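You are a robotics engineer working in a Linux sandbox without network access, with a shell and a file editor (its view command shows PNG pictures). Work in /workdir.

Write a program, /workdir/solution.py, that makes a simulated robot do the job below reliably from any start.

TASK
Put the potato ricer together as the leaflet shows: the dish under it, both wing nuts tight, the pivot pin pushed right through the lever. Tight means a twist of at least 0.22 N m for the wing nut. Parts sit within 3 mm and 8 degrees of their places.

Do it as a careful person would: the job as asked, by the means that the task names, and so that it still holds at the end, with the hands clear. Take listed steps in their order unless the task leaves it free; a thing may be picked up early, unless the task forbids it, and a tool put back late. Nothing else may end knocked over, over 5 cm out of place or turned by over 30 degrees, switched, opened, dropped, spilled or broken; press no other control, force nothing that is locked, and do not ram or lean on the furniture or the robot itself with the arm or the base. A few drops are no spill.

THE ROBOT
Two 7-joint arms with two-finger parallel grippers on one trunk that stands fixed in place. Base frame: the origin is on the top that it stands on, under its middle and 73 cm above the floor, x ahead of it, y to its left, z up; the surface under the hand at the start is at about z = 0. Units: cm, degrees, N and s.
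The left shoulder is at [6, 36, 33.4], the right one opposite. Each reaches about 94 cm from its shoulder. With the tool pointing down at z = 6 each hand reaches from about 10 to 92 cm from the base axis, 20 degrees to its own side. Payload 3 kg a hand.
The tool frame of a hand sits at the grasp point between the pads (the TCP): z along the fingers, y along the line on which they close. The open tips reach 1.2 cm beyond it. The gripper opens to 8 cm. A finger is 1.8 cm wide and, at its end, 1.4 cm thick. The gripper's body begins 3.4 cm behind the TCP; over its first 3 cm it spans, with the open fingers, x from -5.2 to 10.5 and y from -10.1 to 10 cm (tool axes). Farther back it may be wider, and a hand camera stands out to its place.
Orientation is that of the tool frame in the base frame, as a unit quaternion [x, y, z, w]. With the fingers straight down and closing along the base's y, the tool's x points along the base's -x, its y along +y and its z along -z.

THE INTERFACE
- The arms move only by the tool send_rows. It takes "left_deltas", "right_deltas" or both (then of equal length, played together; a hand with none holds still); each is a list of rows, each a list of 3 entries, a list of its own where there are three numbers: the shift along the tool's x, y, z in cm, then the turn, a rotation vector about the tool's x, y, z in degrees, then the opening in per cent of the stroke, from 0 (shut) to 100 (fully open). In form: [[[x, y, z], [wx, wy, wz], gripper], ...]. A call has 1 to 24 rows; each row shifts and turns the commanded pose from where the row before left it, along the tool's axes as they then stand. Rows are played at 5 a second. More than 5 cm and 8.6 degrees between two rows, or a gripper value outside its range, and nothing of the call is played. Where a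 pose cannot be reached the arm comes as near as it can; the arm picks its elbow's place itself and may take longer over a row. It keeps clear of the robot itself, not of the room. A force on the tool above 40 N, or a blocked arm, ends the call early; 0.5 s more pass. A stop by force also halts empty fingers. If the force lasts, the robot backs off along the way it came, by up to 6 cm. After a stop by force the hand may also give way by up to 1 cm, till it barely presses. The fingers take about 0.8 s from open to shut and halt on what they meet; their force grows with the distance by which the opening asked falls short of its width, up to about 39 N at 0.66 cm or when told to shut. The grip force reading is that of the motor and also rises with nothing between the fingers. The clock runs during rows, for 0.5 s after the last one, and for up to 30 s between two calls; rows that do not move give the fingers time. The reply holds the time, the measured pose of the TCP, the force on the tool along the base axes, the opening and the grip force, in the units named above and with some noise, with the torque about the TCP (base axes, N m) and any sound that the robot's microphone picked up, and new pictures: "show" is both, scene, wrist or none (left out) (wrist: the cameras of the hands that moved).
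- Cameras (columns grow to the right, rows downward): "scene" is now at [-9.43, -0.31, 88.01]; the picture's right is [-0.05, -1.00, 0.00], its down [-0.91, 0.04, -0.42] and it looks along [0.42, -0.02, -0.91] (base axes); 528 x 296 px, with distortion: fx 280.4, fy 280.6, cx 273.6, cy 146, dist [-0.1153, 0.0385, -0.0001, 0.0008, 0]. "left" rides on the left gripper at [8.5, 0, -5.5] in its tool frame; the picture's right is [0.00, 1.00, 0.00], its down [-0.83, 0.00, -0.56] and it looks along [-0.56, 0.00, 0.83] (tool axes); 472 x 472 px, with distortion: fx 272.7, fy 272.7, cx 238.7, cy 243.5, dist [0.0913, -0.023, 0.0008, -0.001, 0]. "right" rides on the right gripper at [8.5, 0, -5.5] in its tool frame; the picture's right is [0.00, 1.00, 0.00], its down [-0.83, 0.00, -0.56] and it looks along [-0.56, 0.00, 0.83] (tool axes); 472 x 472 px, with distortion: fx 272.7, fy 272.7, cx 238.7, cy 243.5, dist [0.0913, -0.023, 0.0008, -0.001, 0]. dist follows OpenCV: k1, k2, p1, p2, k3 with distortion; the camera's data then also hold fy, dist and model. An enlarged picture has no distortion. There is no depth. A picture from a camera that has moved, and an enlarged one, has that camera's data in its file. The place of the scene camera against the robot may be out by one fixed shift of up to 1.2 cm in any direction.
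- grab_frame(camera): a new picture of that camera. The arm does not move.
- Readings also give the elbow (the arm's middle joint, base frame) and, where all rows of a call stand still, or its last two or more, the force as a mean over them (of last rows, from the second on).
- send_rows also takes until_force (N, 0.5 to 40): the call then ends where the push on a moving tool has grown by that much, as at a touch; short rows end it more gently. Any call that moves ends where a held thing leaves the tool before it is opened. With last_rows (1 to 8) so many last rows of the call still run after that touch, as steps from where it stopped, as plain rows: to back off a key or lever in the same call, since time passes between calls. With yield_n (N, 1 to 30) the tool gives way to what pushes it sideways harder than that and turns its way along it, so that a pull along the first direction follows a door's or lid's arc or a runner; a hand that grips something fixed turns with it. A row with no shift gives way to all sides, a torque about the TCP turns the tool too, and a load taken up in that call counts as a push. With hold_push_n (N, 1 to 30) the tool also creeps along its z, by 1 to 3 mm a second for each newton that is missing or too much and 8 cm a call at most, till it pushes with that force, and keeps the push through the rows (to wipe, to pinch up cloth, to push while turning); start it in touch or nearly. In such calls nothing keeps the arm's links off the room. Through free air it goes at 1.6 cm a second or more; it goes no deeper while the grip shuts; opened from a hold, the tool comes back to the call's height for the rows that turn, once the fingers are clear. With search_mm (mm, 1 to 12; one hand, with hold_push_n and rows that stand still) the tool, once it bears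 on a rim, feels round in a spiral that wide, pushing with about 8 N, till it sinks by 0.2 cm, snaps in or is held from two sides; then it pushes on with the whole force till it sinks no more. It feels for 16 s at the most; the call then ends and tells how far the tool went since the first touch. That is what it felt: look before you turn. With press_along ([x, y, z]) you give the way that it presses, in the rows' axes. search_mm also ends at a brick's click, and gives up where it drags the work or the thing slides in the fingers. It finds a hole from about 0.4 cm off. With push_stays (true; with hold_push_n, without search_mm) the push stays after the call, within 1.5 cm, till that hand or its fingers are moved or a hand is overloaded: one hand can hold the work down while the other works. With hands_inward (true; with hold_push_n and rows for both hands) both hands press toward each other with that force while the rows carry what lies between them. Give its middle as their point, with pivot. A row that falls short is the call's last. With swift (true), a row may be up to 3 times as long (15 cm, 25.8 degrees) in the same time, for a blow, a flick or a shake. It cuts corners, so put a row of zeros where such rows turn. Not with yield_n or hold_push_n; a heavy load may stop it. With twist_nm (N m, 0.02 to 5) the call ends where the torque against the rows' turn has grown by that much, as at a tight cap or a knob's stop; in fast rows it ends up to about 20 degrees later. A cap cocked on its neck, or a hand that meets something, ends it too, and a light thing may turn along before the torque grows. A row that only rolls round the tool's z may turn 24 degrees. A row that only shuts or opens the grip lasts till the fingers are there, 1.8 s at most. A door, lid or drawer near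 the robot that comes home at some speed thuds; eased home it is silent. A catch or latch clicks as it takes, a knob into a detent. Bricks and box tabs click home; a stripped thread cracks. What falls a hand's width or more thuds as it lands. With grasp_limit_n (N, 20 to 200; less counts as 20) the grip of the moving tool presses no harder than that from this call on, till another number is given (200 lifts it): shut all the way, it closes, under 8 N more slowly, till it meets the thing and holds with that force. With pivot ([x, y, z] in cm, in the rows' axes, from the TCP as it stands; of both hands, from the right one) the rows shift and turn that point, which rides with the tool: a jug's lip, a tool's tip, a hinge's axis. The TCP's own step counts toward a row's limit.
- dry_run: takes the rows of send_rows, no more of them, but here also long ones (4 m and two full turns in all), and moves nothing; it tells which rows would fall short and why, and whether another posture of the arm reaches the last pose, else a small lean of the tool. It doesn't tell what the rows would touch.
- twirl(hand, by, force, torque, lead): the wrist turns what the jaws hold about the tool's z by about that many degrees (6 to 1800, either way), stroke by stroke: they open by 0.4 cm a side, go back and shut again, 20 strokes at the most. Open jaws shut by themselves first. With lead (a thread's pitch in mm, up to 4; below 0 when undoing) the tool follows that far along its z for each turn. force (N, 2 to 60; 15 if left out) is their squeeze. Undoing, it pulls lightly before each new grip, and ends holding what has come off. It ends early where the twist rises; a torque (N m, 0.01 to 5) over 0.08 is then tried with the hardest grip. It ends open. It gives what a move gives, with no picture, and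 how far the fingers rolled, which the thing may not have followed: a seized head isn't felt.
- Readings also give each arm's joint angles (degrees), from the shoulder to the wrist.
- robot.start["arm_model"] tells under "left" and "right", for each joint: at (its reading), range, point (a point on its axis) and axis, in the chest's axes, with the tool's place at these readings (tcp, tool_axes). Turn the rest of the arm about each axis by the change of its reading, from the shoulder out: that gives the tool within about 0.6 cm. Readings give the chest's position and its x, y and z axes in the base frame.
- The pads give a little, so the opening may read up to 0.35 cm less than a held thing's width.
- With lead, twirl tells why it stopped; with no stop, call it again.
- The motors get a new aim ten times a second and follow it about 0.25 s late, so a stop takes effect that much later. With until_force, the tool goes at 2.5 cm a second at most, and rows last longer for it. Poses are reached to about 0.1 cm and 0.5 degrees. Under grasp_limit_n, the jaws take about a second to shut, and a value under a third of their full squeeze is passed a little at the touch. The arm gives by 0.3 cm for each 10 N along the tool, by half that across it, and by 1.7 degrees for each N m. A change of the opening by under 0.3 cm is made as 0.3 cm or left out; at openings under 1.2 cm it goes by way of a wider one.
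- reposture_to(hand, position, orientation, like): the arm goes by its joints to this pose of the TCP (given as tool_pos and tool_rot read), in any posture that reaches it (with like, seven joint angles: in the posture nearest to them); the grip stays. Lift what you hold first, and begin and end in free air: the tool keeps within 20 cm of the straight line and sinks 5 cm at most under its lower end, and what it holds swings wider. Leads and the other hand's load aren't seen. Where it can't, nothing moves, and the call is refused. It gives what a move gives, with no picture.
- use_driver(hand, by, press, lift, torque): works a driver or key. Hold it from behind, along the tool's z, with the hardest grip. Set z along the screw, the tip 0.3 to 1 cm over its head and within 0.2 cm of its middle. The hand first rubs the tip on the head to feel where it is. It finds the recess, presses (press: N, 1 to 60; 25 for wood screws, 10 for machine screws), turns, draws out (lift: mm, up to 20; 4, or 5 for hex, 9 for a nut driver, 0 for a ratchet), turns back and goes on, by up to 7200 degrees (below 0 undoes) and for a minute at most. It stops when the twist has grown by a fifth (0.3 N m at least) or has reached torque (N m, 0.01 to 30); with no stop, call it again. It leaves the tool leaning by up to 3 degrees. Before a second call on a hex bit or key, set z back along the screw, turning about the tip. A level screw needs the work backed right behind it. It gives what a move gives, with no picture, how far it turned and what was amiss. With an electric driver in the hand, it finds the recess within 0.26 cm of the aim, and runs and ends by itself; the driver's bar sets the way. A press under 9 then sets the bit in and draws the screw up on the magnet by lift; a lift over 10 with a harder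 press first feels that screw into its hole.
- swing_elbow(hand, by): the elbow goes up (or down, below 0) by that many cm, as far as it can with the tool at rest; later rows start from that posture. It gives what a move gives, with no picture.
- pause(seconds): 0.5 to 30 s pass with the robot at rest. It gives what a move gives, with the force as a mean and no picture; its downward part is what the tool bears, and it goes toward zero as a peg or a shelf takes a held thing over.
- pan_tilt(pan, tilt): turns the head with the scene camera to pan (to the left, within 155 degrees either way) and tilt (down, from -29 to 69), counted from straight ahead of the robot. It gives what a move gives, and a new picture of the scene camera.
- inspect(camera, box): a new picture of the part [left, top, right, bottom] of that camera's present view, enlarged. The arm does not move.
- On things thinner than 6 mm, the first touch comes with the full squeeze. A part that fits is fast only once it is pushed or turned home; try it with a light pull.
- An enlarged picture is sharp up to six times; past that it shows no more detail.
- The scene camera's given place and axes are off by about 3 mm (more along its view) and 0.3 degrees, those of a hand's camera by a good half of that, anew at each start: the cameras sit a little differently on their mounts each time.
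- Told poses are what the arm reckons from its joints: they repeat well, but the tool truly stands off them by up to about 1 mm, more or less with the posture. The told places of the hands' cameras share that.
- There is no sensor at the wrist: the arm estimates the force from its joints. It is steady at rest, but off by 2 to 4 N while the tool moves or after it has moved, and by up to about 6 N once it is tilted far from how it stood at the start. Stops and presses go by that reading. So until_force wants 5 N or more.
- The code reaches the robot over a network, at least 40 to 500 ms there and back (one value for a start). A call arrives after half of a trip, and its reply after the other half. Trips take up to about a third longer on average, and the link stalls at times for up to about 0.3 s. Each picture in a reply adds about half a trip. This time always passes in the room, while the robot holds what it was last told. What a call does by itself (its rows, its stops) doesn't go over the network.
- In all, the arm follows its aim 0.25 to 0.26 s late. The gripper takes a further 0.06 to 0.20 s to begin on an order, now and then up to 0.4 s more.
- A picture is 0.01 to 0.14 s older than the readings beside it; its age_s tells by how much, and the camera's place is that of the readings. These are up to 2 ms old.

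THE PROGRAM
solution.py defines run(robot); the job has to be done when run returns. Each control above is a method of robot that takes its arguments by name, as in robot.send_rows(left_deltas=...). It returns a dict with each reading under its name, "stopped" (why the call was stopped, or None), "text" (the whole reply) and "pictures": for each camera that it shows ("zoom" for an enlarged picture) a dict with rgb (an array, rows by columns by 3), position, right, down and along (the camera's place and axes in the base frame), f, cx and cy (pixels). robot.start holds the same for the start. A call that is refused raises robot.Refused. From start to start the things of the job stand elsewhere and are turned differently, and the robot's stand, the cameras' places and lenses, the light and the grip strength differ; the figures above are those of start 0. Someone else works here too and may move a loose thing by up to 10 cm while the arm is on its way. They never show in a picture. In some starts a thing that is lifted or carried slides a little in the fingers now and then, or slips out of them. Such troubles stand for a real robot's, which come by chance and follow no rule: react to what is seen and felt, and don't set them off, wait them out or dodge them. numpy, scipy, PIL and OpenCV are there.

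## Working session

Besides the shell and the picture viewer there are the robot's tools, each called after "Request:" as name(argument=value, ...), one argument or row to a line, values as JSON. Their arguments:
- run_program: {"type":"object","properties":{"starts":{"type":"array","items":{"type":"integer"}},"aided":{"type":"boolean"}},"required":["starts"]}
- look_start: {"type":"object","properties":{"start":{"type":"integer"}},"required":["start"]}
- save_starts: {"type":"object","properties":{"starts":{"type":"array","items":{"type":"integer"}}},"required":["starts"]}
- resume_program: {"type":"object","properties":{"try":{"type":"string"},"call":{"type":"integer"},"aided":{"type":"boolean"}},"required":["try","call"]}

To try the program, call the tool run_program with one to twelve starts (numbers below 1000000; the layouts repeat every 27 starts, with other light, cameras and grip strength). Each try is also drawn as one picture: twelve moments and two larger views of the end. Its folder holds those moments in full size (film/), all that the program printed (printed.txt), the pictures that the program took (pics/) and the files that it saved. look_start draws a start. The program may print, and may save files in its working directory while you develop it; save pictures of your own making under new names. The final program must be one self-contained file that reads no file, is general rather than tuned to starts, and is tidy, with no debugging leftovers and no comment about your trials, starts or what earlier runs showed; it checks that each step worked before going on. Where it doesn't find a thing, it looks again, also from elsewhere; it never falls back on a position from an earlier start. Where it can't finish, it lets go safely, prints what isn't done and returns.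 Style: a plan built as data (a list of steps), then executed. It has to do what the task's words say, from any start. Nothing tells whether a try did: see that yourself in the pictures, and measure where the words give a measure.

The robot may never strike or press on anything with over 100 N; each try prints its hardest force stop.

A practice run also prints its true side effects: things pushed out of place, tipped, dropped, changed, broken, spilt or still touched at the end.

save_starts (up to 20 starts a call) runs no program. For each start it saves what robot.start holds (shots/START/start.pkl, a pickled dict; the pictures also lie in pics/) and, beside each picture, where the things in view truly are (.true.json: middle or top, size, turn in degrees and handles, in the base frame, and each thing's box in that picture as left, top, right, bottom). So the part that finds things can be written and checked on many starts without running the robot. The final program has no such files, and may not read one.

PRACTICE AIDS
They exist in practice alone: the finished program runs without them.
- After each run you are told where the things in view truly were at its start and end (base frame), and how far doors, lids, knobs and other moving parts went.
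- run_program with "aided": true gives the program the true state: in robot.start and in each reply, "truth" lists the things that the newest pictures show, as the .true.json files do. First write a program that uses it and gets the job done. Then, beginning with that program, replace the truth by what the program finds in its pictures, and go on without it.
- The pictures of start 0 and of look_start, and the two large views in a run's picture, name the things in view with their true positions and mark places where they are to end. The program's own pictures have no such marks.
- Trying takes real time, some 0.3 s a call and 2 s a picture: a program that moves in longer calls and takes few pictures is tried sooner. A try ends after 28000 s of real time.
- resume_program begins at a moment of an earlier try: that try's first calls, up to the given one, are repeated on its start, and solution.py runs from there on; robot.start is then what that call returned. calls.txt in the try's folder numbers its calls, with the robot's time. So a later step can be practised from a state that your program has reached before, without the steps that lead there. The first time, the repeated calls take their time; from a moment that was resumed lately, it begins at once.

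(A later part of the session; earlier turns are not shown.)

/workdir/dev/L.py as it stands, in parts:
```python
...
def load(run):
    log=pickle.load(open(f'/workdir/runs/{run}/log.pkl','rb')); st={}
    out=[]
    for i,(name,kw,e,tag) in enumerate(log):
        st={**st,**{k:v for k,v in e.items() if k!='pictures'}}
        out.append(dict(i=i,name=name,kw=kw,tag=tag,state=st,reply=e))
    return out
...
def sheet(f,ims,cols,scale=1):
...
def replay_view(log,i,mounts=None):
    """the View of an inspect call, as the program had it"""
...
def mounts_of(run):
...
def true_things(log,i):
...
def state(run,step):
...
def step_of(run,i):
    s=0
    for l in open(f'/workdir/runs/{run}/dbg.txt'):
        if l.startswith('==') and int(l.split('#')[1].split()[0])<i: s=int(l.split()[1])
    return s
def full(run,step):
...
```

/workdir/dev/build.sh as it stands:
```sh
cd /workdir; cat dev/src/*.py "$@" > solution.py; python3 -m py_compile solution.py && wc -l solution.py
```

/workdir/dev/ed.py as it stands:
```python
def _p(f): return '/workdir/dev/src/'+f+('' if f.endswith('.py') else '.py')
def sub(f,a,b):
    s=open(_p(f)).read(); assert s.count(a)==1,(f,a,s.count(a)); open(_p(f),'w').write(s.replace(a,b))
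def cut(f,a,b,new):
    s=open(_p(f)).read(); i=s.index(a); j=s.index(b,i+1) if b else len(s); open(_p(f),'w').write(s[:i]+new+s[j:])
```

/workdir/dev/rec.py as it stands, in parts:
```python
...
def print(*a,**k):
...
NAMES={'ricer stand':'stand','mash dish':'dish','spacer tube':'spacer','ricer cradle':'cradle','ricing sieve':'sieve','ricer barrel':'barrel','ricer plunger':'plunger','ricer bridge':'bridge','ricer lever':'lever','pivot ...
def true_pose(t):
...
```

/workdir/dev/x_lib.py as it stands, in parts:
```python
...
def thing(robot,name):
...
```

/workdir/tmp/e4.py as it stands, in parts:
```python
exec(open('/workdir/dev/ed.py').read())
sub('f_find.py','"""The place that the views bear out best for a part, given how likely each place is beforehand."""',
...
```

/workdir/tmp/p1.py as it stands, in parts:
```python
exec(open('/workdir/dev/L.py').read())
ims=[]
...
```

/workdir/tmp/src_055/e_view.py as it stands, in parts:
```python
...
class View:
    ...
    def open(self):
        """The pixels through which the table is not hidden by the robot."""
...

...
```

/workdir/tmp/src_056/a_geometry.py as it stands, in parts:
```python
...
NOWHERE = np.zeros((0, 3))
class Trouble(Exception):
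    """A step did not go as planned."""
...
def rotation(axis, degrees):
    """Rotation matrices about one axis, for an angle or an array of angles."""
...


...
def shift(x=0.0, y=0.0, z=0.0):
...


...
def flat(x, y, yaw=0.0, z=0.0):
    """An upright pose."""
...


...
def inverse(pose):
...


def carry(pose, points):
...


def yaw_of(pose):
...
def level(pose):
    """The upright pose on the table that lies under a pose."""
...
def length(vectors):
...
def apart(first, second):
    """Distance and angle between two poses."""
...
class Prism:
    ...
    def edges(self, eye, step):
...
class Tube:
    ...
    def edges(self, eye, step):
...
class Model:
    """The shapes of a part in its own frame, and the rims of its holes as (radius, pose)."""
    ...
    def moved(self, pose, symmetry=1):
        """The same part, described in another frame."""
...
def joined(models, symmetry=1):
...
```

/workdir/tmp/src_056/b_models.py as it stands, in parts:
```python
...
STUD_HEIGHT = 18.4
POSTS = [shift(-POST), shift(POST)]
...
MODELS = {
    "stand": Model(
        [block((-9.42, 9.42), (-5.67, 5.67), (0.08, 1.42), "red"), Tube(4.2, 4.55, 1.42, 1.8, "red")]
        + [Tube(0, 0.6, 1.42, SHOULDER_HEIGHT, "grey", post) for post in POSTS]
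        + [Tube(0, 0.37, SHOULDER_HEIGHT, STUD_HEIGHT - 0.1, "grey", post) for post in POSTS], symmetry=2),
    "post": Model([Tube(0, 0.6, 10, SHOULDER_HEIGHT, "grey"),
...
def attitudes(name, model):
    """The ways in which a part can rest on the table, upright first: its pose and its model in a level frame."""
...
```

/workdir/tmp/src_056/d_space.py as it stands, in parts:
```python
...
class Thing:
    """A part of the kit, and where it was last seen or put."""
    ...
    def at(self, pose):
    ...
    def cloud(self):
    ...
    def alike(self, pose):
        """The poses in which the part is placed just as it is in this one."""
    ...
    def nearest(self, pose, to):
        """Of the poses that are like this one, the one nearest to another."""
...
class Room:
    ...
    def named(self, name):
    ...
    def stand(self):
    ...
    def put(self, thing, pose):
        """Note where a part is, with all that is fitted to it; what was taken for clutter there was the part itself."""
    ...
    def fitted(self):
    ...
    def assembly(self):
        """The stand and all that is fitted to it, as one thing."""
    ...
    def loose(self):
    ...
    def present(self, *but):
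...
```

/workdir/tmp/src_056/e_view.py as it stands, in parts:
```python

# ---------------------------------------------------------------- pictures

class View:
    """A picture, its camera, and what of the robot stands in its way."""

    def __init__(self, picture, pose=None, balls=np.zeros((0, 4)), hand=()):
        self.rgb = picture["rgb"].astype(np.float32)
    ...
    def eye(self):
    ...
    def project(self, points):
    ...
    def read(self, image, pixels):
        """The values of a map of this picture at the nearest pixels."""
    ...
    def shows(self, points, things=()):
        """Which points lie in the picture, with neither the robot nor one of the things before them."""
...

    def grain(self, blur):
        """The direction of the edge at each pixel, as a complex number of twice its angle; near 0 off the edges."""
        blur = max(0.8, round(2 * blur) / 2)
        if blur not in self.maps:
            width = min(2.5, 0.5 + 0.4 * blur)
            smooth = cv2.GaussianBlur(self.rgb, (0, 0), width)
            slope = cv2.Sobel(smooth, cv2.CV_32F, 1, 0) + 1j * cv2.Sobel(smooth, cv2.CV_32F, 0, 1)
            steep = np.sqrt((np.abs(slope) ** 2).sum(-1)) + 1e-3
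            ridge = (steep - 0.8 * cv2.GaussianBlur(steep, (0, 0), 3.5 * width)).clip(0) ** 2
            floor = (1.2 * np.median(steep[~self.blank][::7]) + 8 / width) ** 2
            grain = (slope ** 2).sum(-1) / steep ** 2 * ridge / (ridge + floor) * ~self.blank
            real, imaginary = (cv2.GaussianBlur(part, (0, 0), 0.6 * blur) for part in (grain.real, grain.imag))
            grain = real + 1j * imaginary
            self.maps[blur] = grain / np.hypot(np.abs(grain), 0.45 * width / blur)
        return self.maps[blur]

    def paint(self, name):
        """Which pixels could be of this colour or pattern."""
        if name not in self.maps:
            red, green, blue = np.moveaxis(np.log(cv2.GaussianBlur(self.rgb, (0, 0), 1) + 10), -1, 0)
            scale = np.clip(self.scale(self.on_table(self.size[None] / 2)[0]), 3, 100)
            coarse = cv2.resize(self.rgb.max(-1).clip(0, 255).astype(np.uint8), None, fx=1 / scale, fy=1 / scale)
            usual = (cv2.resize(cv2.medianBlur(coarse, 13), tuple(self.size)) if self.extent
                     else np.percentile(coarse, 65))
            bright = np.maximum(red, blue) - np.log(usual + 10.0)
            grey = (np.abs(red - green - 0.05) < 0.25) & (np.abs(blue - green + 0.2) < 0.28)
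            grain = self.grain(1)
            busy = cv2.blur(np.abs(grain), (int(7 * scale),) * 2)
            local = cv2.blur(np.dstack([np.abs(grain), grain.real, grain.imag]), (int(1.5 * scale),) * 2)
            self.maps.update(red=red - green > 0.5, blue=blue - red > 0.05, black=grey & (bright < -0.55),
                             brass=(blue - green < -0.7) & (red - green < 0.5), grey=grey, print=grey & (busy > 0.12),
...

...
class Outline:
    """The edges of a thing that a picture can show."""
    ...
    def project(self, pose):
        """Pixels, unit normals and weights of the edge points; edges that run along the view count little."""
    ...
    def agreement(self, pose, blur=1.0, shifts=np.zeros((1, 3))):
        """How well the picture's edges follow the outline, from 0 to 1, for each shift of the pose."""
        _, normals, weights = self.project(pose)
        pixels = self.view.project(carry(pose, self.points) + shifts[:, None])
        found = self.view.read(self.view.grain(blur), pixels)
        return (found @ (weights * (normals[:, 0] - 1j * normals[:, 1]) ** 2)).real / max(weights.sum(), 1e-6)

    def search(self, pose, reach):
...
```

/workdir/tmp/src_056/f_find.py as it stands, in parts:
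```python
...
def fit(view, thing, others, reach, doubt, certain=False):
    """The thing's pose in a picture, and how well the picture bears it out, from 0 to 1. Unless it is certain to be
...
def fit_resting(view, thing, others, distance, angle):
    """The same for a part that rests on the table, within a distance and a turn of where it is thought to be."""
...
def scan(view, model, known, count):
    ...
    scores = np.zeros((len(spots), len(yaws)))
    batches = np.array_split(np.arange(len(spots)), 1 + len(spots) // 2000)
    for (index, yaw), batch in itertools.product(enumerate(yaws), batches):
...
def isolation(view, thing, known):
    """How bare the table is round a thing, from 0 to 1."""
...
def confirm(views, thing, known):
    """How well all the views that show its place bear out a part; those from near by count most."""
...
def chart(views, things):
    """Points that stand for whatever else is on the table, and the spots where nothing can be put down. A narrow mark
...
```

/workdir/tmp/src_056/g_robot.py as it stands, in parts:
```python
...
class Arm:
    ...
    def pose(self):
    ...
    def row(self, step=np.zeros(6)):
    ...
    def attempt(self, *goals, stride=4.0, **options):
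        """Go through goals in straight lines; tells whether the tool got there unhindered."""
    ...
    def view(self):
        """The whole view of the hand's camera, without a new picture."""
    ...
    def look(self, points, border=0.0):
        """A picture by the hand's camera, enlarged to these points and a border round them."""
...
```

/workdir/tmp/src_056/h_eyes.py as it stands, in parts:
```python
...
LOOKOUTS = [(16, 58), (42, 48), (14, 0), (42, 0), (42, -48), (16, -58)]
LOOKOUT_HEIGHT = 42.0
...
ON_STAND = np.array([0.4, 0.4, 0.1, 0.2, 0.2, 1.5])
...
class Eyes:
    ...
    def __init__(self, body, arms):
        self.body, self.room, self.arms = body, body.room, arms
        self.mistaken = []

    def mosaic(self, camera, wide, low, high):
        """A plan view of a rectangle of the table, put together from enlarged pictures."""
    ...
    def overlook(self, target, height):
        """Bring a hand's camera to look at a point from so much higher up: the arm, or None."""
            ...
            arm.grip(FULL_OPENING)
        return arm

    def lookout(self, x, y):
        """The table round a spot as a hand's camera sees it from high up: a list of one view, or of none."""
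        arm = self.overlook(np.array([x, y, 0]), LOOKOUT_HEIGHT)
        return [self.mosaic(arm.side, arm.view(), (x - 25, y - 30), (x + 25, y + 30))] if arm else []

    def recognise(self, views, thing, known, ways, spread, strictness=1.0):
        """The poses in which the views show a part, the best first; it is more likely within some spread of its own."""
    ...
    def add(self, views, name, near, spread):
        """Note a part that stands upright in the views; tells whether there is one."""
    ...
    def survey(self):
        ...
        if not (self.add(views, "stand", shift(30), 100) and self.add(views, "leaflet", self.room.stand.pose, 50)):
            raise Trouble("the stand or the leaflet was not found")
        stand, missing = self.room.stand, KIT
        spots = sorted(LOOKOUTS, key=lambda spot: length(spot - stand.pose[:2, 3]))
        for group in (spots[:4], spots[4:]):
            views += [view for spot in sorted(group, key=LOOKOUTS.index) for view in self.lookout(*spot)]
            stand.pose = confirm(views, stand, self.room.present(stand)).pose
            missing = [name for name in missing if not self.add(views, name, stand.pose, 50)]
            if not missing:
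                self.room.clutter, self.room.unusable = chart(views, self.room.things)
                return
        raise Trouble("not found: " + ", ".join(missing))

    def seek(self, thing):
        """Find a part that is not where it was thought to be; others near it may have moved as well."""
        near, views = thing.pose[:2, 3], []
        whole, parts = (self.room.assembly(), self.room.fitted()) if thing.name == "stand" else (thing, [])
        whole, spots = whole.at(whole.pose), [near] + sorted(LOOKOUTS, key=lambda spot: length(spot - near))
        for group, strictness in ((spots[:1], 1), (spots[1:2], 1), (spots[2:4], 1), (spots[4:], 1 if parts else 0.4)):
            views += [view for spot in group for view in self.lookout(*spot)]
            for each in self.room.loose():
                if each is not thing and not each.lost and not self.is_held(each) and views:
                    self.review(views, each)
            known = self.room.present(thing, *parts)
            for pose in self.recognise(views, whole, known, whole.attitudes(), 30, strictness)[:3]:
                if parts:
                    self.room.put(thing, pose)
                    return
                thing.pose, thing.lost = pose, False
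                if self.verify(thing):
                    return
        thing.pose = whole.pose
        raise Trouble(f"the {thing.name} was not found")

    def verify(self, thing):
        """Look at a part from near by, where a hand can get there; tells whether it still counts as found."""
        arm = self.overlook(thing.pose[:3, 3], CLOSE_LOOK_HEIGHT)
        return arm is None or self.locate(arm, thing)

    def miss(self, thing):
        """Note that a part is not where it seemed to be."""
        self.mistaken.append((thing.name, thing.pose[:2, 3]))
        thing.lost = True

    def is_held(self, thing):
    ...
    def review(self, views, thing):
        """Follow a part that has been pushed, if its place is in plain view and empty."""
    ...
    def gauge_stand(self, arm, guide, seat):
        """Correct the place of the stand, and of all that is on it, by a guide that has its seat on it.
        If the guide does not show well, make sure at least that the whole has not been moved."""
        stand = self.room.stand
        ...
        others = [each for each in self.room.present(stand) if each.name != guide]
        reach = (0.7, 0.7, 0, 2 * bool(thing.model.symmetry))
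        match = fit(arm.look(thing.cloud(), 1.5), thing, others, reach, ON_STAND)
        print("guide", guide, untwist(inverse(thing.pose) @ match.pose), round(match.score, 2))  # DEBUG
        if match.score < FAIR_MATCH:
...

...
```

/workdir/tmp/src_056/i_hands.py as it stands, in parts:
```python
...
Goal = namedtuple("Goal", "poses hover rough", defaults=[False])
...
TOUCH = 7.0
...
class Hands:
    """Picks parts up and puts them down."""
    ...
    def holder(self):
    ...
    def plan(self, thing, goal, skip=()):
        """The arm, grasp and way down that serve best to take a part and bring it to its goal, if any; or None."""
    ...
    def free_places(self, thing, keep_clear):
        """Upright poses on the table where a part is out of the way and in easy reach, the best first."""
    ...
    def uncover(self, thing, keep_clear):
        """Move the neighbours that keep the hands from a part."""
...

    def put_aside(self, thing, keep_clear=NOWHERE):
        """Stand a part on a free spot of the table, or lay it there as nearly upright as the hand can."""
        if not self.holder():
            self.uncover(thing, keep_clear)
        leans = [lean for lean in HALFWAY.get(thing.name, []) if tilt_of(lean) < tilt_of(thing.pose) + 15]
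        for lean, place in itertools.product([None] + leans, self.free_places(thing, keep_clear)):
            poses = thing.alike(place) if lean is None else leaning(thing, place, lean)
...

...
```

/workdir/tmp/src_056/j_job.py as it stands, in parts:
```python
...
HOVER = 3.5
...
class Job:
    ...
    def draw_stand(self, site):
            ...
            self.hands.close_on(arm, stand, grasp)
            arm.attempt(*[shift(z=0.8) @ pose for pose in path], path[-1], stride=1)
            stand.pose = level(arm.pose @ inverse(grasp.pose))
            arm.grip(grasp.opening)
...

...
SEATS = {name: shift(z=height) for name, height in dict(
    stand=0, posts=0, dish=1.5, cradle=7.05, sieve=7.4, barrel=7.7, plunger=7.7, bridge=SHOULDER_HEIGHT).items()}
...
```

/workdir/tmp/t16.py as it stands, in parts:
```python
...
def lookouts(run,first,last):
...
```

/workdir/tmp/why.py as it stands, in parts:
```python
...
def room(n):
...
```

View /workdir/tmp/a.png

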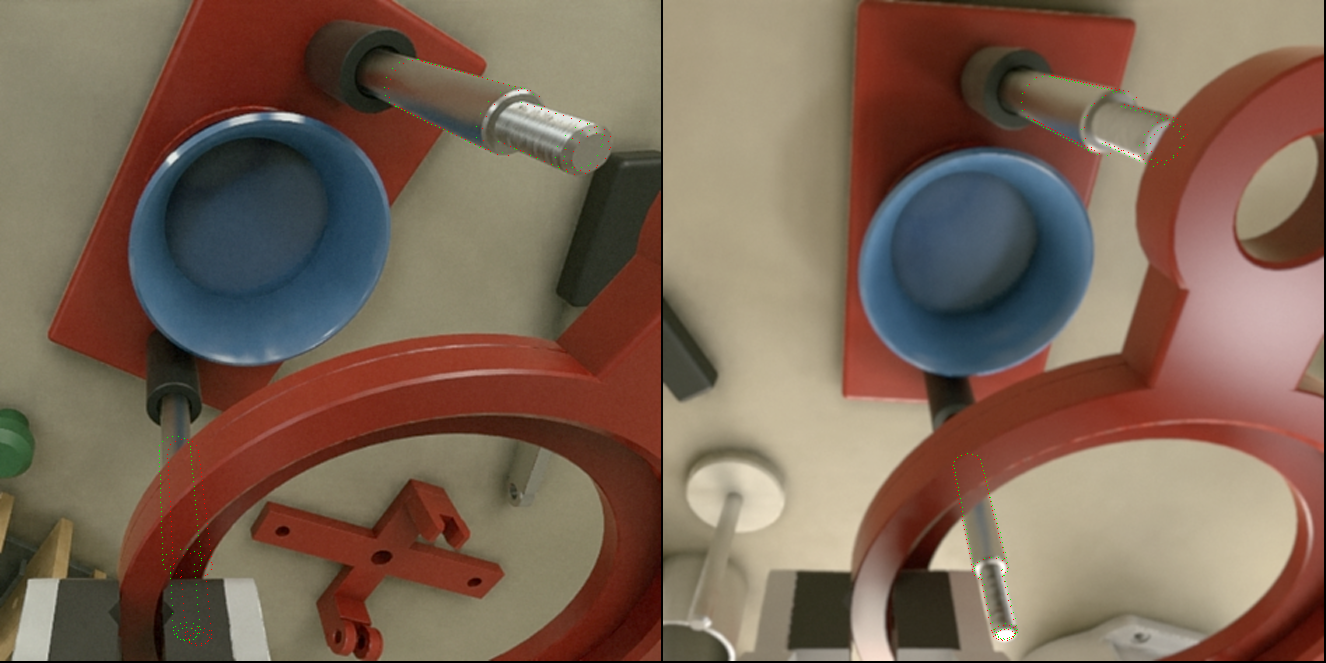

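```bash
cd /workdir; cat > tmp/p2.py <<'E'
exec(open('/workdir/dev/L.py').read())
import re
runs=[os.path.basename(d) for d in sorted(glob.glob('/workdir/runs/0[345]*_start*')) if os.path.exists(d+'/log.pkl') and os.path.exists(d+'/ckpt0.pkl') and os.path.basename(d)[:3] in('038','041','046','057','032')]
plate=Model(MODELS['stand'].shapes[:1]); MODELS['frame']=joined([MODELS['posts'],plate],2)
cases=[]
for run in runs:
    L=open(f'/workdir/runs/{run}/dbg.txt').read().split('\n'); log=None; step=0
    for k,l in enumerate(L):
        if l.startswith('== '): step=int(l.split()[1])
        if l.startswith('guide posts') and 'stand stand' in L[k+1]:
            i=int(L[k+1].split('#')[1].split()[0]); log=log or load(run)
            if log[i]['name']!='inspect': continue
            v=replay_view(log,i,mounts_of(run)); T=true_things(log,i); R=state(run,step)
            st=[t for t in T if t.name=='stand']
            if not st: continue
            st=st[0]; prior=R.stand.pose
            if apart(st.nearest(st.pose,prior),prior)[0]>.6: continue
            held='cradle' if step==6 else 'bridge'
            tr=[t for t in log[i]['reply']['truth'] if NAMES.get(t['name'])==held]
            if not tr: continue
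            P=true_pose(tr[0]); P[2,3]=tr[0]['centre'][2]-MODELS[held].middle[2]
            others=R.fitted()+[Thing(held,P)]
            true=st.nearest(st.pose,prior); row=[]
            def err(p):
                d=[(p@q-true@q)[:2,3] for q in POSTS]; return max(length(x) for x in d), yaw_of(inverse(true)@p)
            row.append(err(prior)+(0,))
            for g in('posts','stand','frame'):
                m=fit(v,Thing(g,prior),others,(.7,.7,0,2),ON_STAND); row.append(err(level(m.pose))+(m.score,))
            m2=fit(v,Thing('posts',level(m.pose)),others,(.1,.1,0,0),np.array([.1,.1,.1,.2,.2,.3])); row.append(err(level(m2.pose))+(m2.score,))
            cases.append((run,i,step,np.array(row)))
pickle.dump(cases,open('/workdir/tmp/p2.pkl','wb'))
for s in(6,10):
    A=np.array([c[3] for c in cases if c[2]==s]); print(s,len(A))
    for j,n in enumerate(('prior','posts','stand','frame','two')): print(' ',n,'err',np.percentile(A[:,j,0],[50,80,95,100]),'yaw',np.percentile(abs(A[:,j,1]),[50,80,95,100]),'score',np.percentile(A[:,j,2],[0,5,50]))
E
time python3 tmp/p2.py
```

```text
6 49
  prior err [0.09 0.12 0.17 0.26] yaw [0.24 0.44 0.57 0.67] score [0. 0. 0.]
  posts err [0.1  0.14 0.3  0.46] yaw [0.26 0.52 1.08 1.7 ] score [0.4  0.42 0.53]
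  stand err [0.1  0.13 0.19 0.28] yaw [0.2  0.43 0.54 0.71] score [0.46 0.48 0.54]
  frame err [0.1  0.13 0.2  0.28] yaw [0.23 0.43 0.53 0.71] score [0.56 0.59 0.65]
  two err [0.1  0.12 0.19 0.27] yaw [0.23 0.44 0.53 0.72] score [0.39 0.42 0.54]
10 31
  prior err [0.18 0.24 0.26 0.36] yaw [0.26 0.48 0.65 0.75] score [0. 0. 0.]
  posts err [0.11 0.15 0.24 0.33] yaw [0.35 0.54 1.05 1.67] score [0.29 0.34 0.57]
  stand err [0.12 0.15 0.21 0.34] yaw [0.33 0.62 0.66 0.81] score [0.16 0.21 0.6 ]
  frame err [0.12 0.15 0.21 0.34] yaw [0.33 0.57 0.64 0.78] score [0.2  0.27 0.64]
  two err [0.1  0.15 0.21 0.27] yaw [0.36 0.54 0.65 0.74] score [0.29 0.35 0.58]
real	0m30.080s
user	0m54.898s
sys	0m1.489s
```

```bash
cd /workdir; python3 - <<'E'
exec(open('/workdir/dev/ed.py').read())
sub('h_eyes','''        reach = (0.7, 0.7, 0, 2 * bool(thing.model.symmetry))
        match = fit(arm.look(thing.cloud(), 1.5), thing, others, reach, ON_STAND)
''','''        view, reach = arm.look(thing.cloud(), 1.5), np.array([0.7, 0.7, 0, 2 * bool(thing.model.symmetry)])
        match = fit(view, stand if guide == "posts" else thing, others, reach, ON_STAND)
        if guide == "posts":
            match = fit(view, thing.at(level(match.pose)), others, reach / 7, ON_STAND / 4)
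''')
sub('h_eyes','''        If the guide does not show well, make sure at least that the whole has not been moved."""''','''        One of the posts may be hidden, so these only refine what the whole stand shows.
        If the guide does not show well, make sure at least that the assembly has not been moved."""''')
sub('j_job','''            arm.attempt(*[shift(z=0.8) @ pose for pose in path], path[-1], stride=1)
''','''            arm.attempt(*[shift(z=0.8) @ pose for pose in path], stride=1)
            arm.attempt(shift(z=path[-1][2, 3] - arm.pose[2, 3]) @ arm.pose, stride=0.3, until_force=2 * TOUCH)
''')
E
cat > tmp/p3.py <<'E'
import sys; sys.argv=sys.argv[:1]
exec(open('/workdir/tmp/t16.py').read())
run='057_start1008'; R=full(run,2); t=min(R.named('nut'),key=lambda t:t.pose[1,3]); known=R.present(t); ims=[]
for v in lookouts(run,10,76):
    w=v.shows(t.cloud(),known).mean()
    if w<.2 or v.eye[2]>70: continue
    m=fit_resting(v,t,known,1.5,20); f=t.at(m.pose); o=Outline(v,f,known)
    print(v.eye.round(),'%.2f'%w,'score %.2f agree %.2f iso %.2f'%(m.score,o.agreement(m.pose,.8+.03*o.scale)[0],isolation(v,f,known)))
    p=v.project(t.pose[:3,3]).astype(int); ims.append(np.pad(v.rgb,((70,70),(70,70),(0,0)))[p[1]:p[1]+140,p[0]:p[0]+140])
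sheet('a.png',ims,4,2)
E
sed -i 's/if log\[i\]\[.name.\]==.inspect.:/if log[i]["name"]=="inspect" and log[i]["kw"]["camera"]!="scene":/' tmp/t16.py; python3 tmp/p3.py
```

```text
[ 37. -38.  42.] 1.00 score 0.30 agree 0.30 iso 0.85
[ 37. -48.  42.] 0.41 score 0.00 agree 0.13 iso 0.84
```

View /workdir/tmp/a.png

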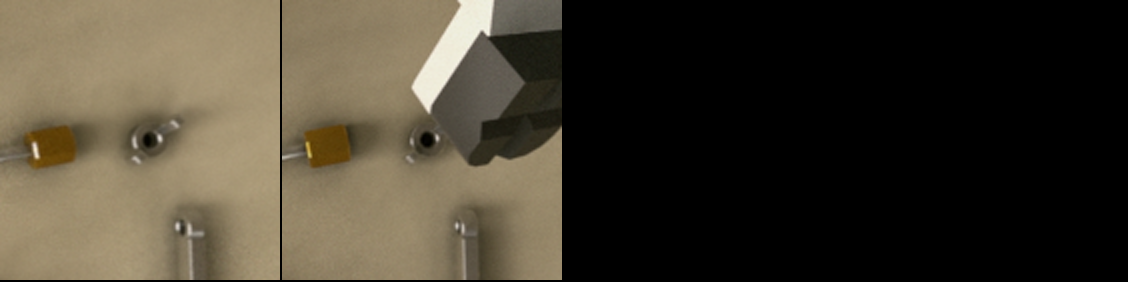

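```bash
cd /workdir; python3 - <<'E'
exec(open('/workdir/dev/ed.py').read())
cut('h_eyes','''        for group in (spots[:4], spots[4:]):
            views += [view for spot in sorted(group''','''    def verify(self''','''        for group in (spots[:4], spots[4:]):
            if missing:
                views += [view for spot in sorted(group, key=LOOKOUTS.index) for view in self.lookout(*spot)]
                stand.pose = confirm(views, stand, self.room.present(stand)).pose
                missing = [name for name in missing if not self.add(views, name, stand.pose, 50)]
        self.room.clutter, self.room.unusable = chart(views, self.room.things)
        for thing in (Thing(name, stand.pose) for name in missing):
            if not self.sift(thing, self.recognise(views, thing, self.room.present(), thing.attitudes(), 50, 0.4)):
                raise self.not_found(thing.name)
            self.room.things.append(thing)

    def seek(self, thing):
        """Find a part that is not where it was thought to be; others near it may have moved as well."""
        near, views = thing.pose[:2, 3], []
        whole, parts = (self.room.assembly(), self.room.fitted()) if thing.name == "stand" else (thing, [])
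        whole, spots = whole.at(whole.pose), [near] + sorted(LOOKOUTS, key=lambda spot: length(spot - near))
        for group, strictness in ((spots[:1], 1), (spots[1:2], 1), (spots[2:4], 1), (spots[4:], 1 if parts else 0.4)):
            views += [view for spot in group for view in self.lookout(*spot)]
            for each in self.room.loose():
                if each is not thing and not each.lost and not self.is_held(each) and views:
                    self.review(views, each)
            poses = self.recognise(views, whole, self.room.present(thing, *parts), whole.attitudes(), 30, strictness)
            if parts and poses:
                self.room.put(thing, poses[0])
                return
            if self.sift(thing, poses):
                return
        thing.pose = whole.pose
        raise self.not_found(thing.name)

    def not_found(self, name):
        """The trouble to raise after a search in vain; the next one is made from other spots."""
        self.vain_searches += 1
        return Trouble(f"the {name} was not found")

    def sift(self, thing, poses):
        """Go through the first few poses where a part may be; tells whether a close look has found it at one."""
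        for pose in poses[:3]:
            thing.pose, thing.lost = pose, False
            if self.verify(thing):
                return True
        return False

''')
sub('h_eyes','''        self.mistaken = []
''','''        self.mistaken = []
        self.vain_searches = 0
''')
sub('h_eyes','''            raise Trouble("the stand or the leaflet was not found")''','''            raise self.not_found("stand or its leaflet")''')
sub('h_eyes','''        arm = self.overlook(np.array([x, y, 0]), LOOKOUT_HEIGHT)
''','''        aside = 8 * min(1, self.vain_searches) * rotation(Z, 137 * self.vain_searches) @ X
        arm = self.overlook((x, y, 0) + aside, LOOKOUT_HEIGHT)
''')
sub('i_hands','''    def put_aside(self, thing, keep_clear=NOWHERE):
        """Stand a part on a free spot of the table, or lay it there as nearly upright as the hand can."""
        if not self.holder():
            self.uncover(thing, keep_clear)
''','''    def put_aside(self, thing, keep_clear=NOWHERE, onward=None):
        """Stand a part on a free spot of the table, or lay it there as nearly upright as the hand can. Spots from which
        it can be brought to an onward goal come first."""
        if not self.holder():
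            self.uncover(thing, keep_clear)
        places = sorted(self.free_places(thing, keep_clear),
                        key=lambda place: bool(onward) and not self.plan(thing.at(place), onward, [thing]))
''')
sub('i_hands','''itertools.product([None] + leans, self.free_places(thing, keep_clear))''','''itertools.product([None] + leans, places)''')
sub('i_hands','''                return arm
            self.put_aside(thing)
''','''                return arm
            self.put_aside(thing, onward=goal)
''')
E
cat > tmp/p4.py <<'E'
exec(open('/workdir/dev/L.py').read())
R=full('057_start1007',6); t=R.named('cradle')[0]; t.pose=flat(26,26,-81)
H=Hands(R,{},None); goal=Goal(t.alike(R.stand.pose@SEATS['cradle']),STUD_HEIGHT-7.05+HOVER)
t0=time.time()
for p in H.free_places(t,NOWHERE): print(p[:2,3],round(yaw_of(p)),end=' '); H.plan(t.at(p),goal,[t])
print(time.time()-t0)
E
python3 tmp/p4.py; cat dev/plansim.py | head -40
```

```text
[26. 26.] -81 plan cradle None inf None
[26. 28.] 54 plan cradle right 35.2 3.125
[24. 22.] 54 plan cradle left 35.6 0.0
[26. 32.] -81 plan cradle right 27.3 3.125
[24. 20.] -36 plan cradle right 14.9 0.0
[26. 34.] 54 plan cradle right 29.7 3.125
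[18. 18.] 9 plan cradle right 24.2 0.0
[34. 58.] 54 plan cradle left 19.1 0.0
4.322829008102417
"""runs the whole plan on the kinematic stand-in, with perfect sight"""
import os,sys,io,time,traceback; os.chdir('/workdir/tmp'); os.environ['OMP_NUM_THREADS']=os.environ['OPENBLAS_NUM_THREADS']='1'
exec(open('/workdir/dev/fake.py').read())
from multiprocessing import Pool
LAY=pickle.load(open('layouts.pkl','rb'))
def sim(n):
    G={}; exec(''.join(open(f).read() for f in sorted(glob.glob('/workdir/dev/src/*.py')))+open('/workdir/dev/rec.py').read(),G)
    out=io.StringIO(); G['print']=lambda *a,**k:print(*a,file=out); E=G['Eyes']; A=G['Arm']; F=Fake(G,n)
    def survey(s):
        R=s.room; R.things=[G['Thing'](G['NAMES'][t['name']],G['true_pose'](t)) for t in LAY[n] if t['name'] in G['NAMES']]
        P=[np.array([[-50,0,0.]])]
        for t in LAY[n]:
            if t['name'] not in G['NAMES'] and 'leaflet' not in t['name']:
                P.append(G['carry'](G['flat'](*t['centre'][:2],t['yaw']),G['grid'](*[np.arange(-x/2-1,x/2+1.5) for x in t['size'][:2]],[0])))
        if R.stand.pose[1,3]>0: P.append(G['grid'](np.arange(18,50.),np.arange(-60,-21.),[0]))
        P=np.vstack(P); R.clutter=np.vstack([P+[0,0,h] for h in(7,5,3,1)])
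        c=G['grid'](np.arange(-10,76.),np.arange(-90,91.),[0]); R.unusable=np.vstack([P,c[(np.hypot(c[:,0]+1,abs(c[:,1])-35)<13)|(c[:,0]<-8)]])
    E.survey=survey
    for m in('locate','gauge_hold','gauge_stand','gauge_nut','check_seat','gauge_lever','still_there'): setattr(E,m,lambda *a:True)
    E.gauge_nut=lambda s,a,n:setattr(n,'pose',G['shift'](z=16.8)@G['level'](n.pose))
    G['REC'].append(type('R',(),dict(log=[]))); A.calibrate=lambda s:None; G['PINNED_WIDTH']=2.0
    A.width=property(lambda s:max(s.opening,s.grasp.width if s.grasp else 0))
    roll=A.roll; cnt=[0]
    def r2(s,*a,**k):
        roll(s,*a,**k); c=k.get('twist_nm',1) in(.3,G['TIGHT']); cnt[0]+=c; return c and cnt[0]%4 in(3,0)
    S=G['Space']; route=S.route
    def rt(s,start,end,load):
        try: return route(s,start,end,load)
        except G['Trouble']:
            pickle.dump((s.side,s.points,s.balls,start,end,load,s.room.leaflet.pose),open(f'noway{n}_{F.t:.0f}.pkl','wb')); raise
    S.route=rt
    A.roll=r2; t0=time.time()
    try: G['work'](F)
    except Exception: print(traceback.format_exc(),file=out)
    open(f'plan{n}.txt','w').write(out.getvalue()); T=out.getvalue().split('\n')
    return f'{n} cpu {time.time()-t0:.0f} sim {F.t:.0f} '+[l for l in T if l.startswith('site')][0]+' '+' '.join('%s%s%s%s'%(w[1][:3],w[2][0].upper(),w[3].split('.')[0],'' if w[4] in('0.0','None') else '/'+w[4].split('.')[0]) for w in[l.split() for l in T if l.startswith('plan')])+''.join('\n    '+l[:150] for l in T if l.startswith(('While','Not done')) or 'Error' in l)
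if __name__=='__main__':
    for r in Pool(2).imap(sim,list(map(int,sys.argv[1:]))): print(r,flush=True)
```

```bash
cd /workdir; time python3 dev/plansim.py 8 3 2>&1 | cut -c1-400; bash dev/build.sh dev/rec.py
```

```text
8 cpu 110 sim 726 site 10.8 [27.5   0.36] -85 ['bridge', 'lever'] briR6 briR14 levR3 levR9 disL31/2 spaL22/8 spaL16/2 craL27/3 sieL22 barR11 pluR8 briL13 nutR13 nutL11 levL22/2 pinR16
    While trying to press the pivot pin home: the pin has dropped out.
    While trying to press the pivot pin home: the pin was not found.
    While trying to press the pivot pin home: the pin was not found.
    While trying to press the pivot pin home: the pin was not found.
    While trying to press the pivot pin home: the pin was not found.
    While trying to press the pivot pin home: the pin was not found.
    While trying to press the pivot pin home: the pin was not found.
    While trying to press the pivot pin home: the pin was not found.
    Not done (the pin was not found): press the pivot pin home; take the hands away.
3 cpu 59 sim 609 site 15.9 [31.12 -1.66] -108 ['dish', 'cradle', 'sieve'] craL7 craR16/3 disL5 disL12 sieL4 sieL7 disL12 spaL11/2 spaL26/2 craR11 sieL16 barL9 pluR15/8 briR39/4 nutR15/2 nutR36/8 levR17/2 pinR22/2
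2460 solution.py
real	1m50.238s
user	2m45.742s
sys	0m0.908s
```

Request:
run_program(
  starts=[1008,1010,1011,1012,1013,1014,1015,1016,1017,1018,1019,1020],
  aided=true,
)

```text
start 1008: the simulator could not run this start; take another

start 1010: the simulator could not run this start; take another

start 1011: the simulator could not run this start; take another

start 1012: the simulator could not run this start; take another

start 1013: the simulator could not run this start; take another

start 1014: the program ran to its end; ended at 1282 s after 634 calls; force stops 0; side effects: none; picture: runs/058_start1014/film.png
truly, at the start (base frame, cm): ricer stand middle [25.2, 33.7, 9.2], turned -73.0 degrees; mash dish middle [21.1, 52.3, 2.2], turned -96.0 degrees; spacer tube middle [19.6, 64.0, 2.8], turned -92.0 degrees; spacer tube middle [13.1, 63.0, 2.8], turned -51.0 degrees; ricer cradle middle [38.5, 57.7, 0.5], turned -88.0 degrees; ricing sieve middle [42.3, 41.3, 1.0], turned -94.0 degrees; ricer barrel middle [40.9, 25.1, 3.0], turned -84.0 degrees; ricer plunger middle [37.0, 14.1, 5.5], turned -82.0 degrees; ricer bridge middle [22.2, 10.7, 2.4], turned -80.0 degrees; ricer lever middle [28.3, -6.7, 0.9], turned -110.0 degrees; pivot pin middle [44.1, 13.7, 1.0], turned -111.0 degrees; wing nut middle [26.6, 74.0, 1.0], turned -112.0 degrees; wing nut middle [36.6, 4.4, 1.0], turned -54.0 degrees; ricer leaflet middle [59.3, 26.5, 13.3], turned -86.0 degrees; short vented board middle [45.5, -30.5, 3.2], turned -90.0 degrees; short vented board middle [41.5, -30.5, 3.2], turned -90.0 degrees
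truly, at the end (base frame, cm): ricer stand middle [25.7, -1.1, 9.2], turned -89.0 degrees; mash dish middle [25.6, -1.1, 3.7], turned 12.0 degrees; spacer tube middle [25.8, -8.1, 4.3], turned 178.0 degrees; spacer tube middle [25.7, 5.9, 4.3], turned -143.0 degrees; ricer cradle middle [25.6, -1.1, 7.5], turned -89.0 degrees; ricing sieve middle [25.7, -1.2, 8.4], turned -147.0 degrees; ricer barrel middle [25.7, -1.2, 10.7], turned -157.0 degrees; ricer plunger middle [25.7, -1.2, 13.2], turned -132.0 degrees; ricer bridge middle [25.9, -1.2, 18.2], turned -89.0 degrees; ricer lever middle [21.7, -1.3, 19.5], turned -89.0 degrees; pivot pin middle [30.7, -2.3, 19.4], turned -89.0 degrees; wing nut middle [25.8, -8.1, 17.8], turned 52.0 degrees; wing nut middle [25.6, 5.9, 17.8], turned -130.0 degrees
The potato ricer is put together.

start 1015: the simulator could not run this start; take another

start 1016: the simulator could not run this start; take another

start 1017: the simulator could not run this start; take another

start 1018: the program ran to its end; ended at 1148 s after 578 calls; force stops 0; side effects: none; picture: runs/058_start1018/film.png
truly, at the start (base frame, cm): ricer stand middle [22.8, -19.0, 9.2], turned -105.0 degrees; mash dish middle [12.1, 0.0, 2.2], turned -74.0 degrees; spacer tube middle [18.0, 10.0, 2.8], turned -124.0 degrees; spacer tube middle [28.6, 14.9, 2.8], turned -97.0 degrees; ricer cradle middle [37.7, 6.3, 0.5], turned -97.0 degrees; ricing sieve middle [38.9, -10.3, 1.0], turned -82.0 degrees; ricer barrel middle [40.9, -21.7, 3.0], turned -84.0 degrees; ricer plunger middle [42.6, -35.4, 5.5], turned -73.0 degrees; ricer bridge middle [25.0, -40.4, 2.4], turned -93.0 degrees; ricer lever middle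 [40.1, -53.9, 0.9], turned -84.0 degrees; pivot pin middle [34.8, -45.8, 1.0], turned -100.0 degrees; wing nut middle [26.0, 25.0, 1.0], turned -120.0 degrees; wing nut middle [41.1, -43.4, 1.0], turned -82.0 degrees; ricer leaflet middle [59.4, -24.4, 13.3], turned -87.0 degrees; short vented board middle [41.5, -80.5, 3.2], turned -90.0 degrees; short vented board middle [45.5, -80.5, 3.2], turned -90.0 degrees
truly, at the end (base frame, cm): ricer stand middle [29.4, 1.3, 9.2], turned -96.0 degrees; mash dish middle [29.5, 1.3, 3.7], turned -169.0 degrees; spacer tube middle [28.7, -5.6, 4.3], turned -142.0 degrees; spacer tube middle [30.1, 8.2, 4.3], turned -94.0 degrees; ricer cradle middle [29.4, 1.3, 7.5], turned -96.0 degrees; ricing sieve middle [29.3, 1.2, 8.4], turned -138.0 degrees; ricer barrel middle [29.3, 1.2, 10.7], turned -59.0 degrees; ricer plunger middle [29.4, 1.2, 13.2], turned 9.0 degrees; ricer bridge middle [29.7, 1.2, 18.2], turned -96.0 degrees; ricer lever middle [25.4, 1.8, 19.5], turned -96.0 degrees; pivot pin middle [34.3, -0.4, 19.4], turned -96.0 degrees; wing nut middle [30.2, 8.2, 17.8], turned -133.0 degrees; wing nut middle [28.7, -5.7, 17.8], turned 52.0 degrees
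While trying to put the pivot pin in: the pin does not go into its hole.
The potato ricer is put together.

start 1019: the simulator could not run this start; take another

start 1020: the simulator could not run this start; take another
```

```bash
cd /workdir; ls -la runs/058_* | head -60; free -m; df -h /workdir /tmp | cat; (dmesg 2>/dev/null | tail -5); ps aux --sort=-rss | head -8 | cut -c1-160
```

```text
runs/058_start1008:
total 3692
drwxr-xr-x   4 agent agent    4096 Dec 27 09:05 .
drwxr-xr-x 156 agent agent    4096 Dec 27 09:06 ..
drwxr-xr-x   2 agent agent    4096 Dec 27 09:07 .link
-rw-r--r--   1 agent agent 1812726 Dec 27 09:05 ckpt0.pkl
-rw-r--r--   1 agent agent 1812377 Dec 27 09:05 ckpt1.pkl
-rw-r--r--   1 agent agent     615 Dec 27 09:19 dbg.txt
drwxr-xr-x   2 agent agent    4096 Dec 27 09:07 pics
-rw-r--r--   1 agent agent       0 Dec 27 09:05 printed.txt
-rw-r--r--   1 agent agent  128258 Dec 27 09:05 solution.py

runs/058_start1010:
total 3692
drwxr-xr-x   4 agent agent    4096 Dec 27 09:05 .
drwxr-xr-x 156 agent agent    4096 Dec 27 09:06 ..
drwxr-xr-x   2 agent agent    4096 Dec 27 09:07 .link
-rw-r--r--   1 agent agent 1812361 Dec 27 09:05 ckpt0.pkl
-rw-r--r--   1 agent agent 1812430 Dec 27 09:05 ckpt1.pkl
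-rw-r--r--   1 agent agent     493 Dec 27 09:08 dbg.txt
drwxr-xr-x   2 agent agent    4096 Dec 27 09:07 pics
-rw-r--r--   1 agent agent       0 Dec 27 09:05 printed.txt
-rw-r--r--   1 agent agent  128258 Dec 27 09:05 solution.py

runs/058_start1011:
total 3692
drwxr-xr-x   4 agent agent    4096 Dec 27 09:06 .
drwxr-xr-x 156 agent agent    4096 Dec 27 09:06 ..
drwxr-xr-x   2 agent agent    4096 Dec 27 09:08 .link
-rw-r--r--   1 agent agent 1812237 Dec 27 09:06 ckpt0.pkl
-rw-r--r--   1 agent agent 1812377 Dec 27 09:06 ckpt1.pkl
-rw-r--r--   1 agent agent     358 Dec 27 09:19 dbg.txt
drwxr-xr-x   2 agent agent    4096 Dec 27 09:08 pics
-rw-r--r--   1 agent agent       0 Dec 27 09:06 printed.txt
-rw-r--r--   1 agent agent  128258 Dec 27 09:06 solution.py

runs/058_start1012:
total 3692
drwxr-xr-x   4 agent agent    4096 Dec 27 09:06 .
drwxr-xr-x 156 agent agent    4096 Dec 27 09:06 ..
drwxr-xr-x   2 agent agent    4096 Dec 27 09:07 .link
-rw-r--r--   1 agent agent 1812733 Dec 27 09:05 ckpt0.pkl
-rw-r--r--   1 agent agent 1812308 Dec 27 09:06 ckpt1.pkl
-rw-r--r--   1 agent agent     643 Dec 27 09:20 dbg.txt
drwxr-xr-x   2 agent agent    4096 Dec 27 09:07 pics
-rw-r--r--   1 agent agent       0 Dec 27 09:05 printed.txt
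-rw-r--r--   1 agent agent  128258 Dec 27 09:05 solution.py

runs/058_start1013:
total 3692
drwxr-xr-x   4 agent agent    4096 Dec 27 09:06 .
drwxr-xr-x 156 agent agent    4096 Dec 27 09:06 ..
drwxr-xr-x   2 agent agent    4096 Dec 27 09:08 .link
-rw-r--r--   1 agent agent 1812364 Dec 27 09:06 ckpt0.pkl
-rw-r--r--   1 agent agent 1812430 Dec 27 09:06 ckpt1.pkl
-rw-r--r--   1 agent agent     424 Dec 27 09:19 dbg.txt
drwxr-xr-x   2 agent agent    4096 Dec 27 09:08 pics
-rw-r--r--   1 agent agent       0 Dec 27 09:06 printed.txt
-rw-r--r--   1 agent agent  128258 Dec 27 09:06 solution.py

               total        used        free      shared  buff/cache   available
Mem:            3984         379        3363          13         488        3605
Swap:              0           0           0
Filesystem      Size  Used Avail Use% Mounted on
/dev/vda        252G   13G   69G  16% /
/dev/vda        252G   13G   69G  16% /
USER       PID %CPU %MEM    VSZ   RSS TTY      STAT START   TIME COMMAND
root         1  0.4  0.3  67436 15584 ?        S<Ll Dec26   4:48 /process_api --firecracker-init --addr 0.0.0.0:2024 --max-ws-buffer-size 32768 --block-local-co
agent    29501  0.0  0.1   7112  4228 ?        R    09:56   0:00 ps aux --sort=-rss
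agent      444  0.0  0.0   6176  3396 ?        Ss   Dec26   0:01 bash /dev/fd/3
agent    29489  0.0  0.0   6176  3396 ?        S    09:56   0:00 bash /dev/fd/3
agent    29502  0.0  0.0   7696  3288 ?        S    09:56   0:00 head -8
agent    29503  0.0  0.0   7696  3240 ?        S    09:56   0:00 cut -c1-160
```

```bash
cd /workdir; python3 - <<'E'
exec(open('/workdir/dev/ed.py').read())
cut('e_view','''    def grain(self, blur):''','''    def paint(self''','''    def grain(self, blur, pixels=None):
        """The direction of the edge at some pixels, or at all, as a complex number of twice its angle; near 0 off the
        edges. The maps are kept as bytes, to save memory."""
        blur = max(0.8, round(2 * blur) / 2)
        if blur not in self.maps:
            width = min(2.5, 0.5 + 0.4 * blur)
            steep, grain = np.zeros(self.blank.shape, np.float32), np.zeros((*self.blank.shape, 2), np.float32)
            for channel in range(3):
                smooth = cv2.GaussianBlur(self.rgb[..., channel], (0, 0), width)
                across, down = cv2.Sobel(smooth, cv2.CV_32F, 1, 0), cv2.Sobel(smooth, cv2.CV_32F, 0, 1)
                steep += across ** 2 + down ** 2
                grain[..., 0] += across ** 2 - down ** 2
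                grain[..., 1] += 2 * across * down
            steep = np.sqrt(steep) + 1e-3
            ridge = (steep - 0.8 * cv2.GaussianBlur(steep, (0, 0), 3.5 * width)).clip(0) ** 2
            floor = float(1.2 * np.median(steep[~self.blank][::7]) + 8 / width) ** 2
            grain *= (ridge / (ridge + floor) / steep ** 2 * ~self.blank)[..., None]
            grain = cv2.GaussianBlur(grain, (0, 0), 0.6 * blur)
            grain *= 127 / np.sqrt(grain[..., :1] ** 2 + grain[..., 1:] ** 2 + float(0.45 * width / blur) ** 2)
            self.maps[blur] = np.rint(grain, out=grain).astype(np.int8)
        found = self.maps[blur] if pixels is None else self.read(self.maps[blur], pixels)
        return np.multiply(found, 1 / 127, dtype=np.float32, order="C").view(np.complex64)[..., 0]

''')
sub('e_view','''        pixels = self.view.project(carry(pose, self.points) + shifts[:, None])
        found = self.view.read(self.view.grain(blur), pixels)
        return (found @ (weights * (normals[:, 0] - 1j * normals[:, 1]) ** 2)).real / max(weights.sum(), 1e-6)
''','''        points, wanted = carry(pose, self.points), weights * (normals[:, 0] - 1j * normals[:, 1]) ** 2
        found = [self.view.grain(blur, self.view.project(points + batch[:, None])) @ wanted
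                 for batch in np.array_split(shifts, 1 + len(shifts) * len(points) // BATCH)]
        return np.concatenate(found).real / max(weights.sum(), 1e-6)
''')
sub('e_view','''# ---------------------------------------------------------------- pictures

''','''# ---------------------------------------------------------------- pictures

BATCH = 40000


''')
sub('f_find','1 + len(spots) // 2000)','1 + len(spots) * len(points) // (3 * BATCH))')
E
python3 tmp/mem.py 058_start1014 > tmp/mem1.txt 2>&1; cut -c1-150 tmp/mem1.txt; python3 -c "import numpy,cv2;print(numpy.__version__,cv2.__version__,cv2.getNumThreads())"
```

```text
loaded 81/81 MB
log 125/144 MB
mount right [-0.36872484  0.18401273  0.4016336 ] 0.43
mount left [ 0.17255255  0.06791652 -0.13940488] 0.54
ready 132/147 MB
   plan_view 229/228 MB 0.6s
identify stand 0.37@24,33/0
   identify 262/262 MB 1.6s
identify leaflet 0.53@49,25/0
   identify 262/262 MB 1.9s
   plan_view 262/262 MB 0.1s
   plan_view 262/262 MB 0.1s
   plan_view 262/262 MB 0.1s
   plan_view 262/262 MB 0.1s
identify dish 0.37@21,52/0
   identify 262/262 MB 0.9s
identify bridge 0.60@22,11/0 0.50@22,11/0 0.22@22,11/0
   identify 262/262 MB 3.9s
identify cradle 0.59@38,58/0
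   identify 262/262 MB 1.2s
identify lever 0.39@28,-7/0 0.25@22,59/0
   identify 267/267 MB 3.1s
identify pin 0.24@44,13/0 0.24@44,13/0 0.18@43,11/0
   identify 280/280 MB 1.0s
identify sieve 0.27@42,41/0 0.11@38,14/0
   identify 281/280 MB 4.2s
identify barrel 0.45@41,25/0 0.20@39,56/0 0.14@38,56/0
   identify 281/281 MB 5.3s
identify plunger 0.45@37,14/0
   identify 281/281 MB 4.8s
identify spacer 0.48@13,63/0 0.44@20,64/0 0.02@6,-2/0
   identify 281/281 MB 0.9s
identify spacer 0.44@20,64/0 0.02@6,-2/0
   identify 281/281 MB 0.8s
identify nut 0.25@27,74/0 0.25@36,4/0 0.23@27,74/0
   identify 281/281 MB 3.9s
identify nut 0.25@36,4/0 0.14@20,63/0 0.06@16,-24/0
   identify 281/281 MB 3.8s
   chart 281/281 MB 0.6s
done 266/281 MB
stand [25.19 33.77] 106.9
leaflet [49.23 25.41] -85.9
dish [21.18 52.36] 0.5
bridge [22.   10.57] -79.7
cradle [38.47 57.78] 92.4
lever [28.42 -6.81] -110.6
pin [44.02 13.45] -112.6
sieve [42.35 41.22] 0.5
barrel [40.92 25.1 ] 0.5
plunger [36.85 14.09] 0.5
spacer [13.1 63.1] 0.5
spacer [19.65 64.14] 0.5
nut [26.64 73.98] 69.3
nut [36.47  4.28] 123.5
8032 7175
2.3.5 4.12.0 2
```

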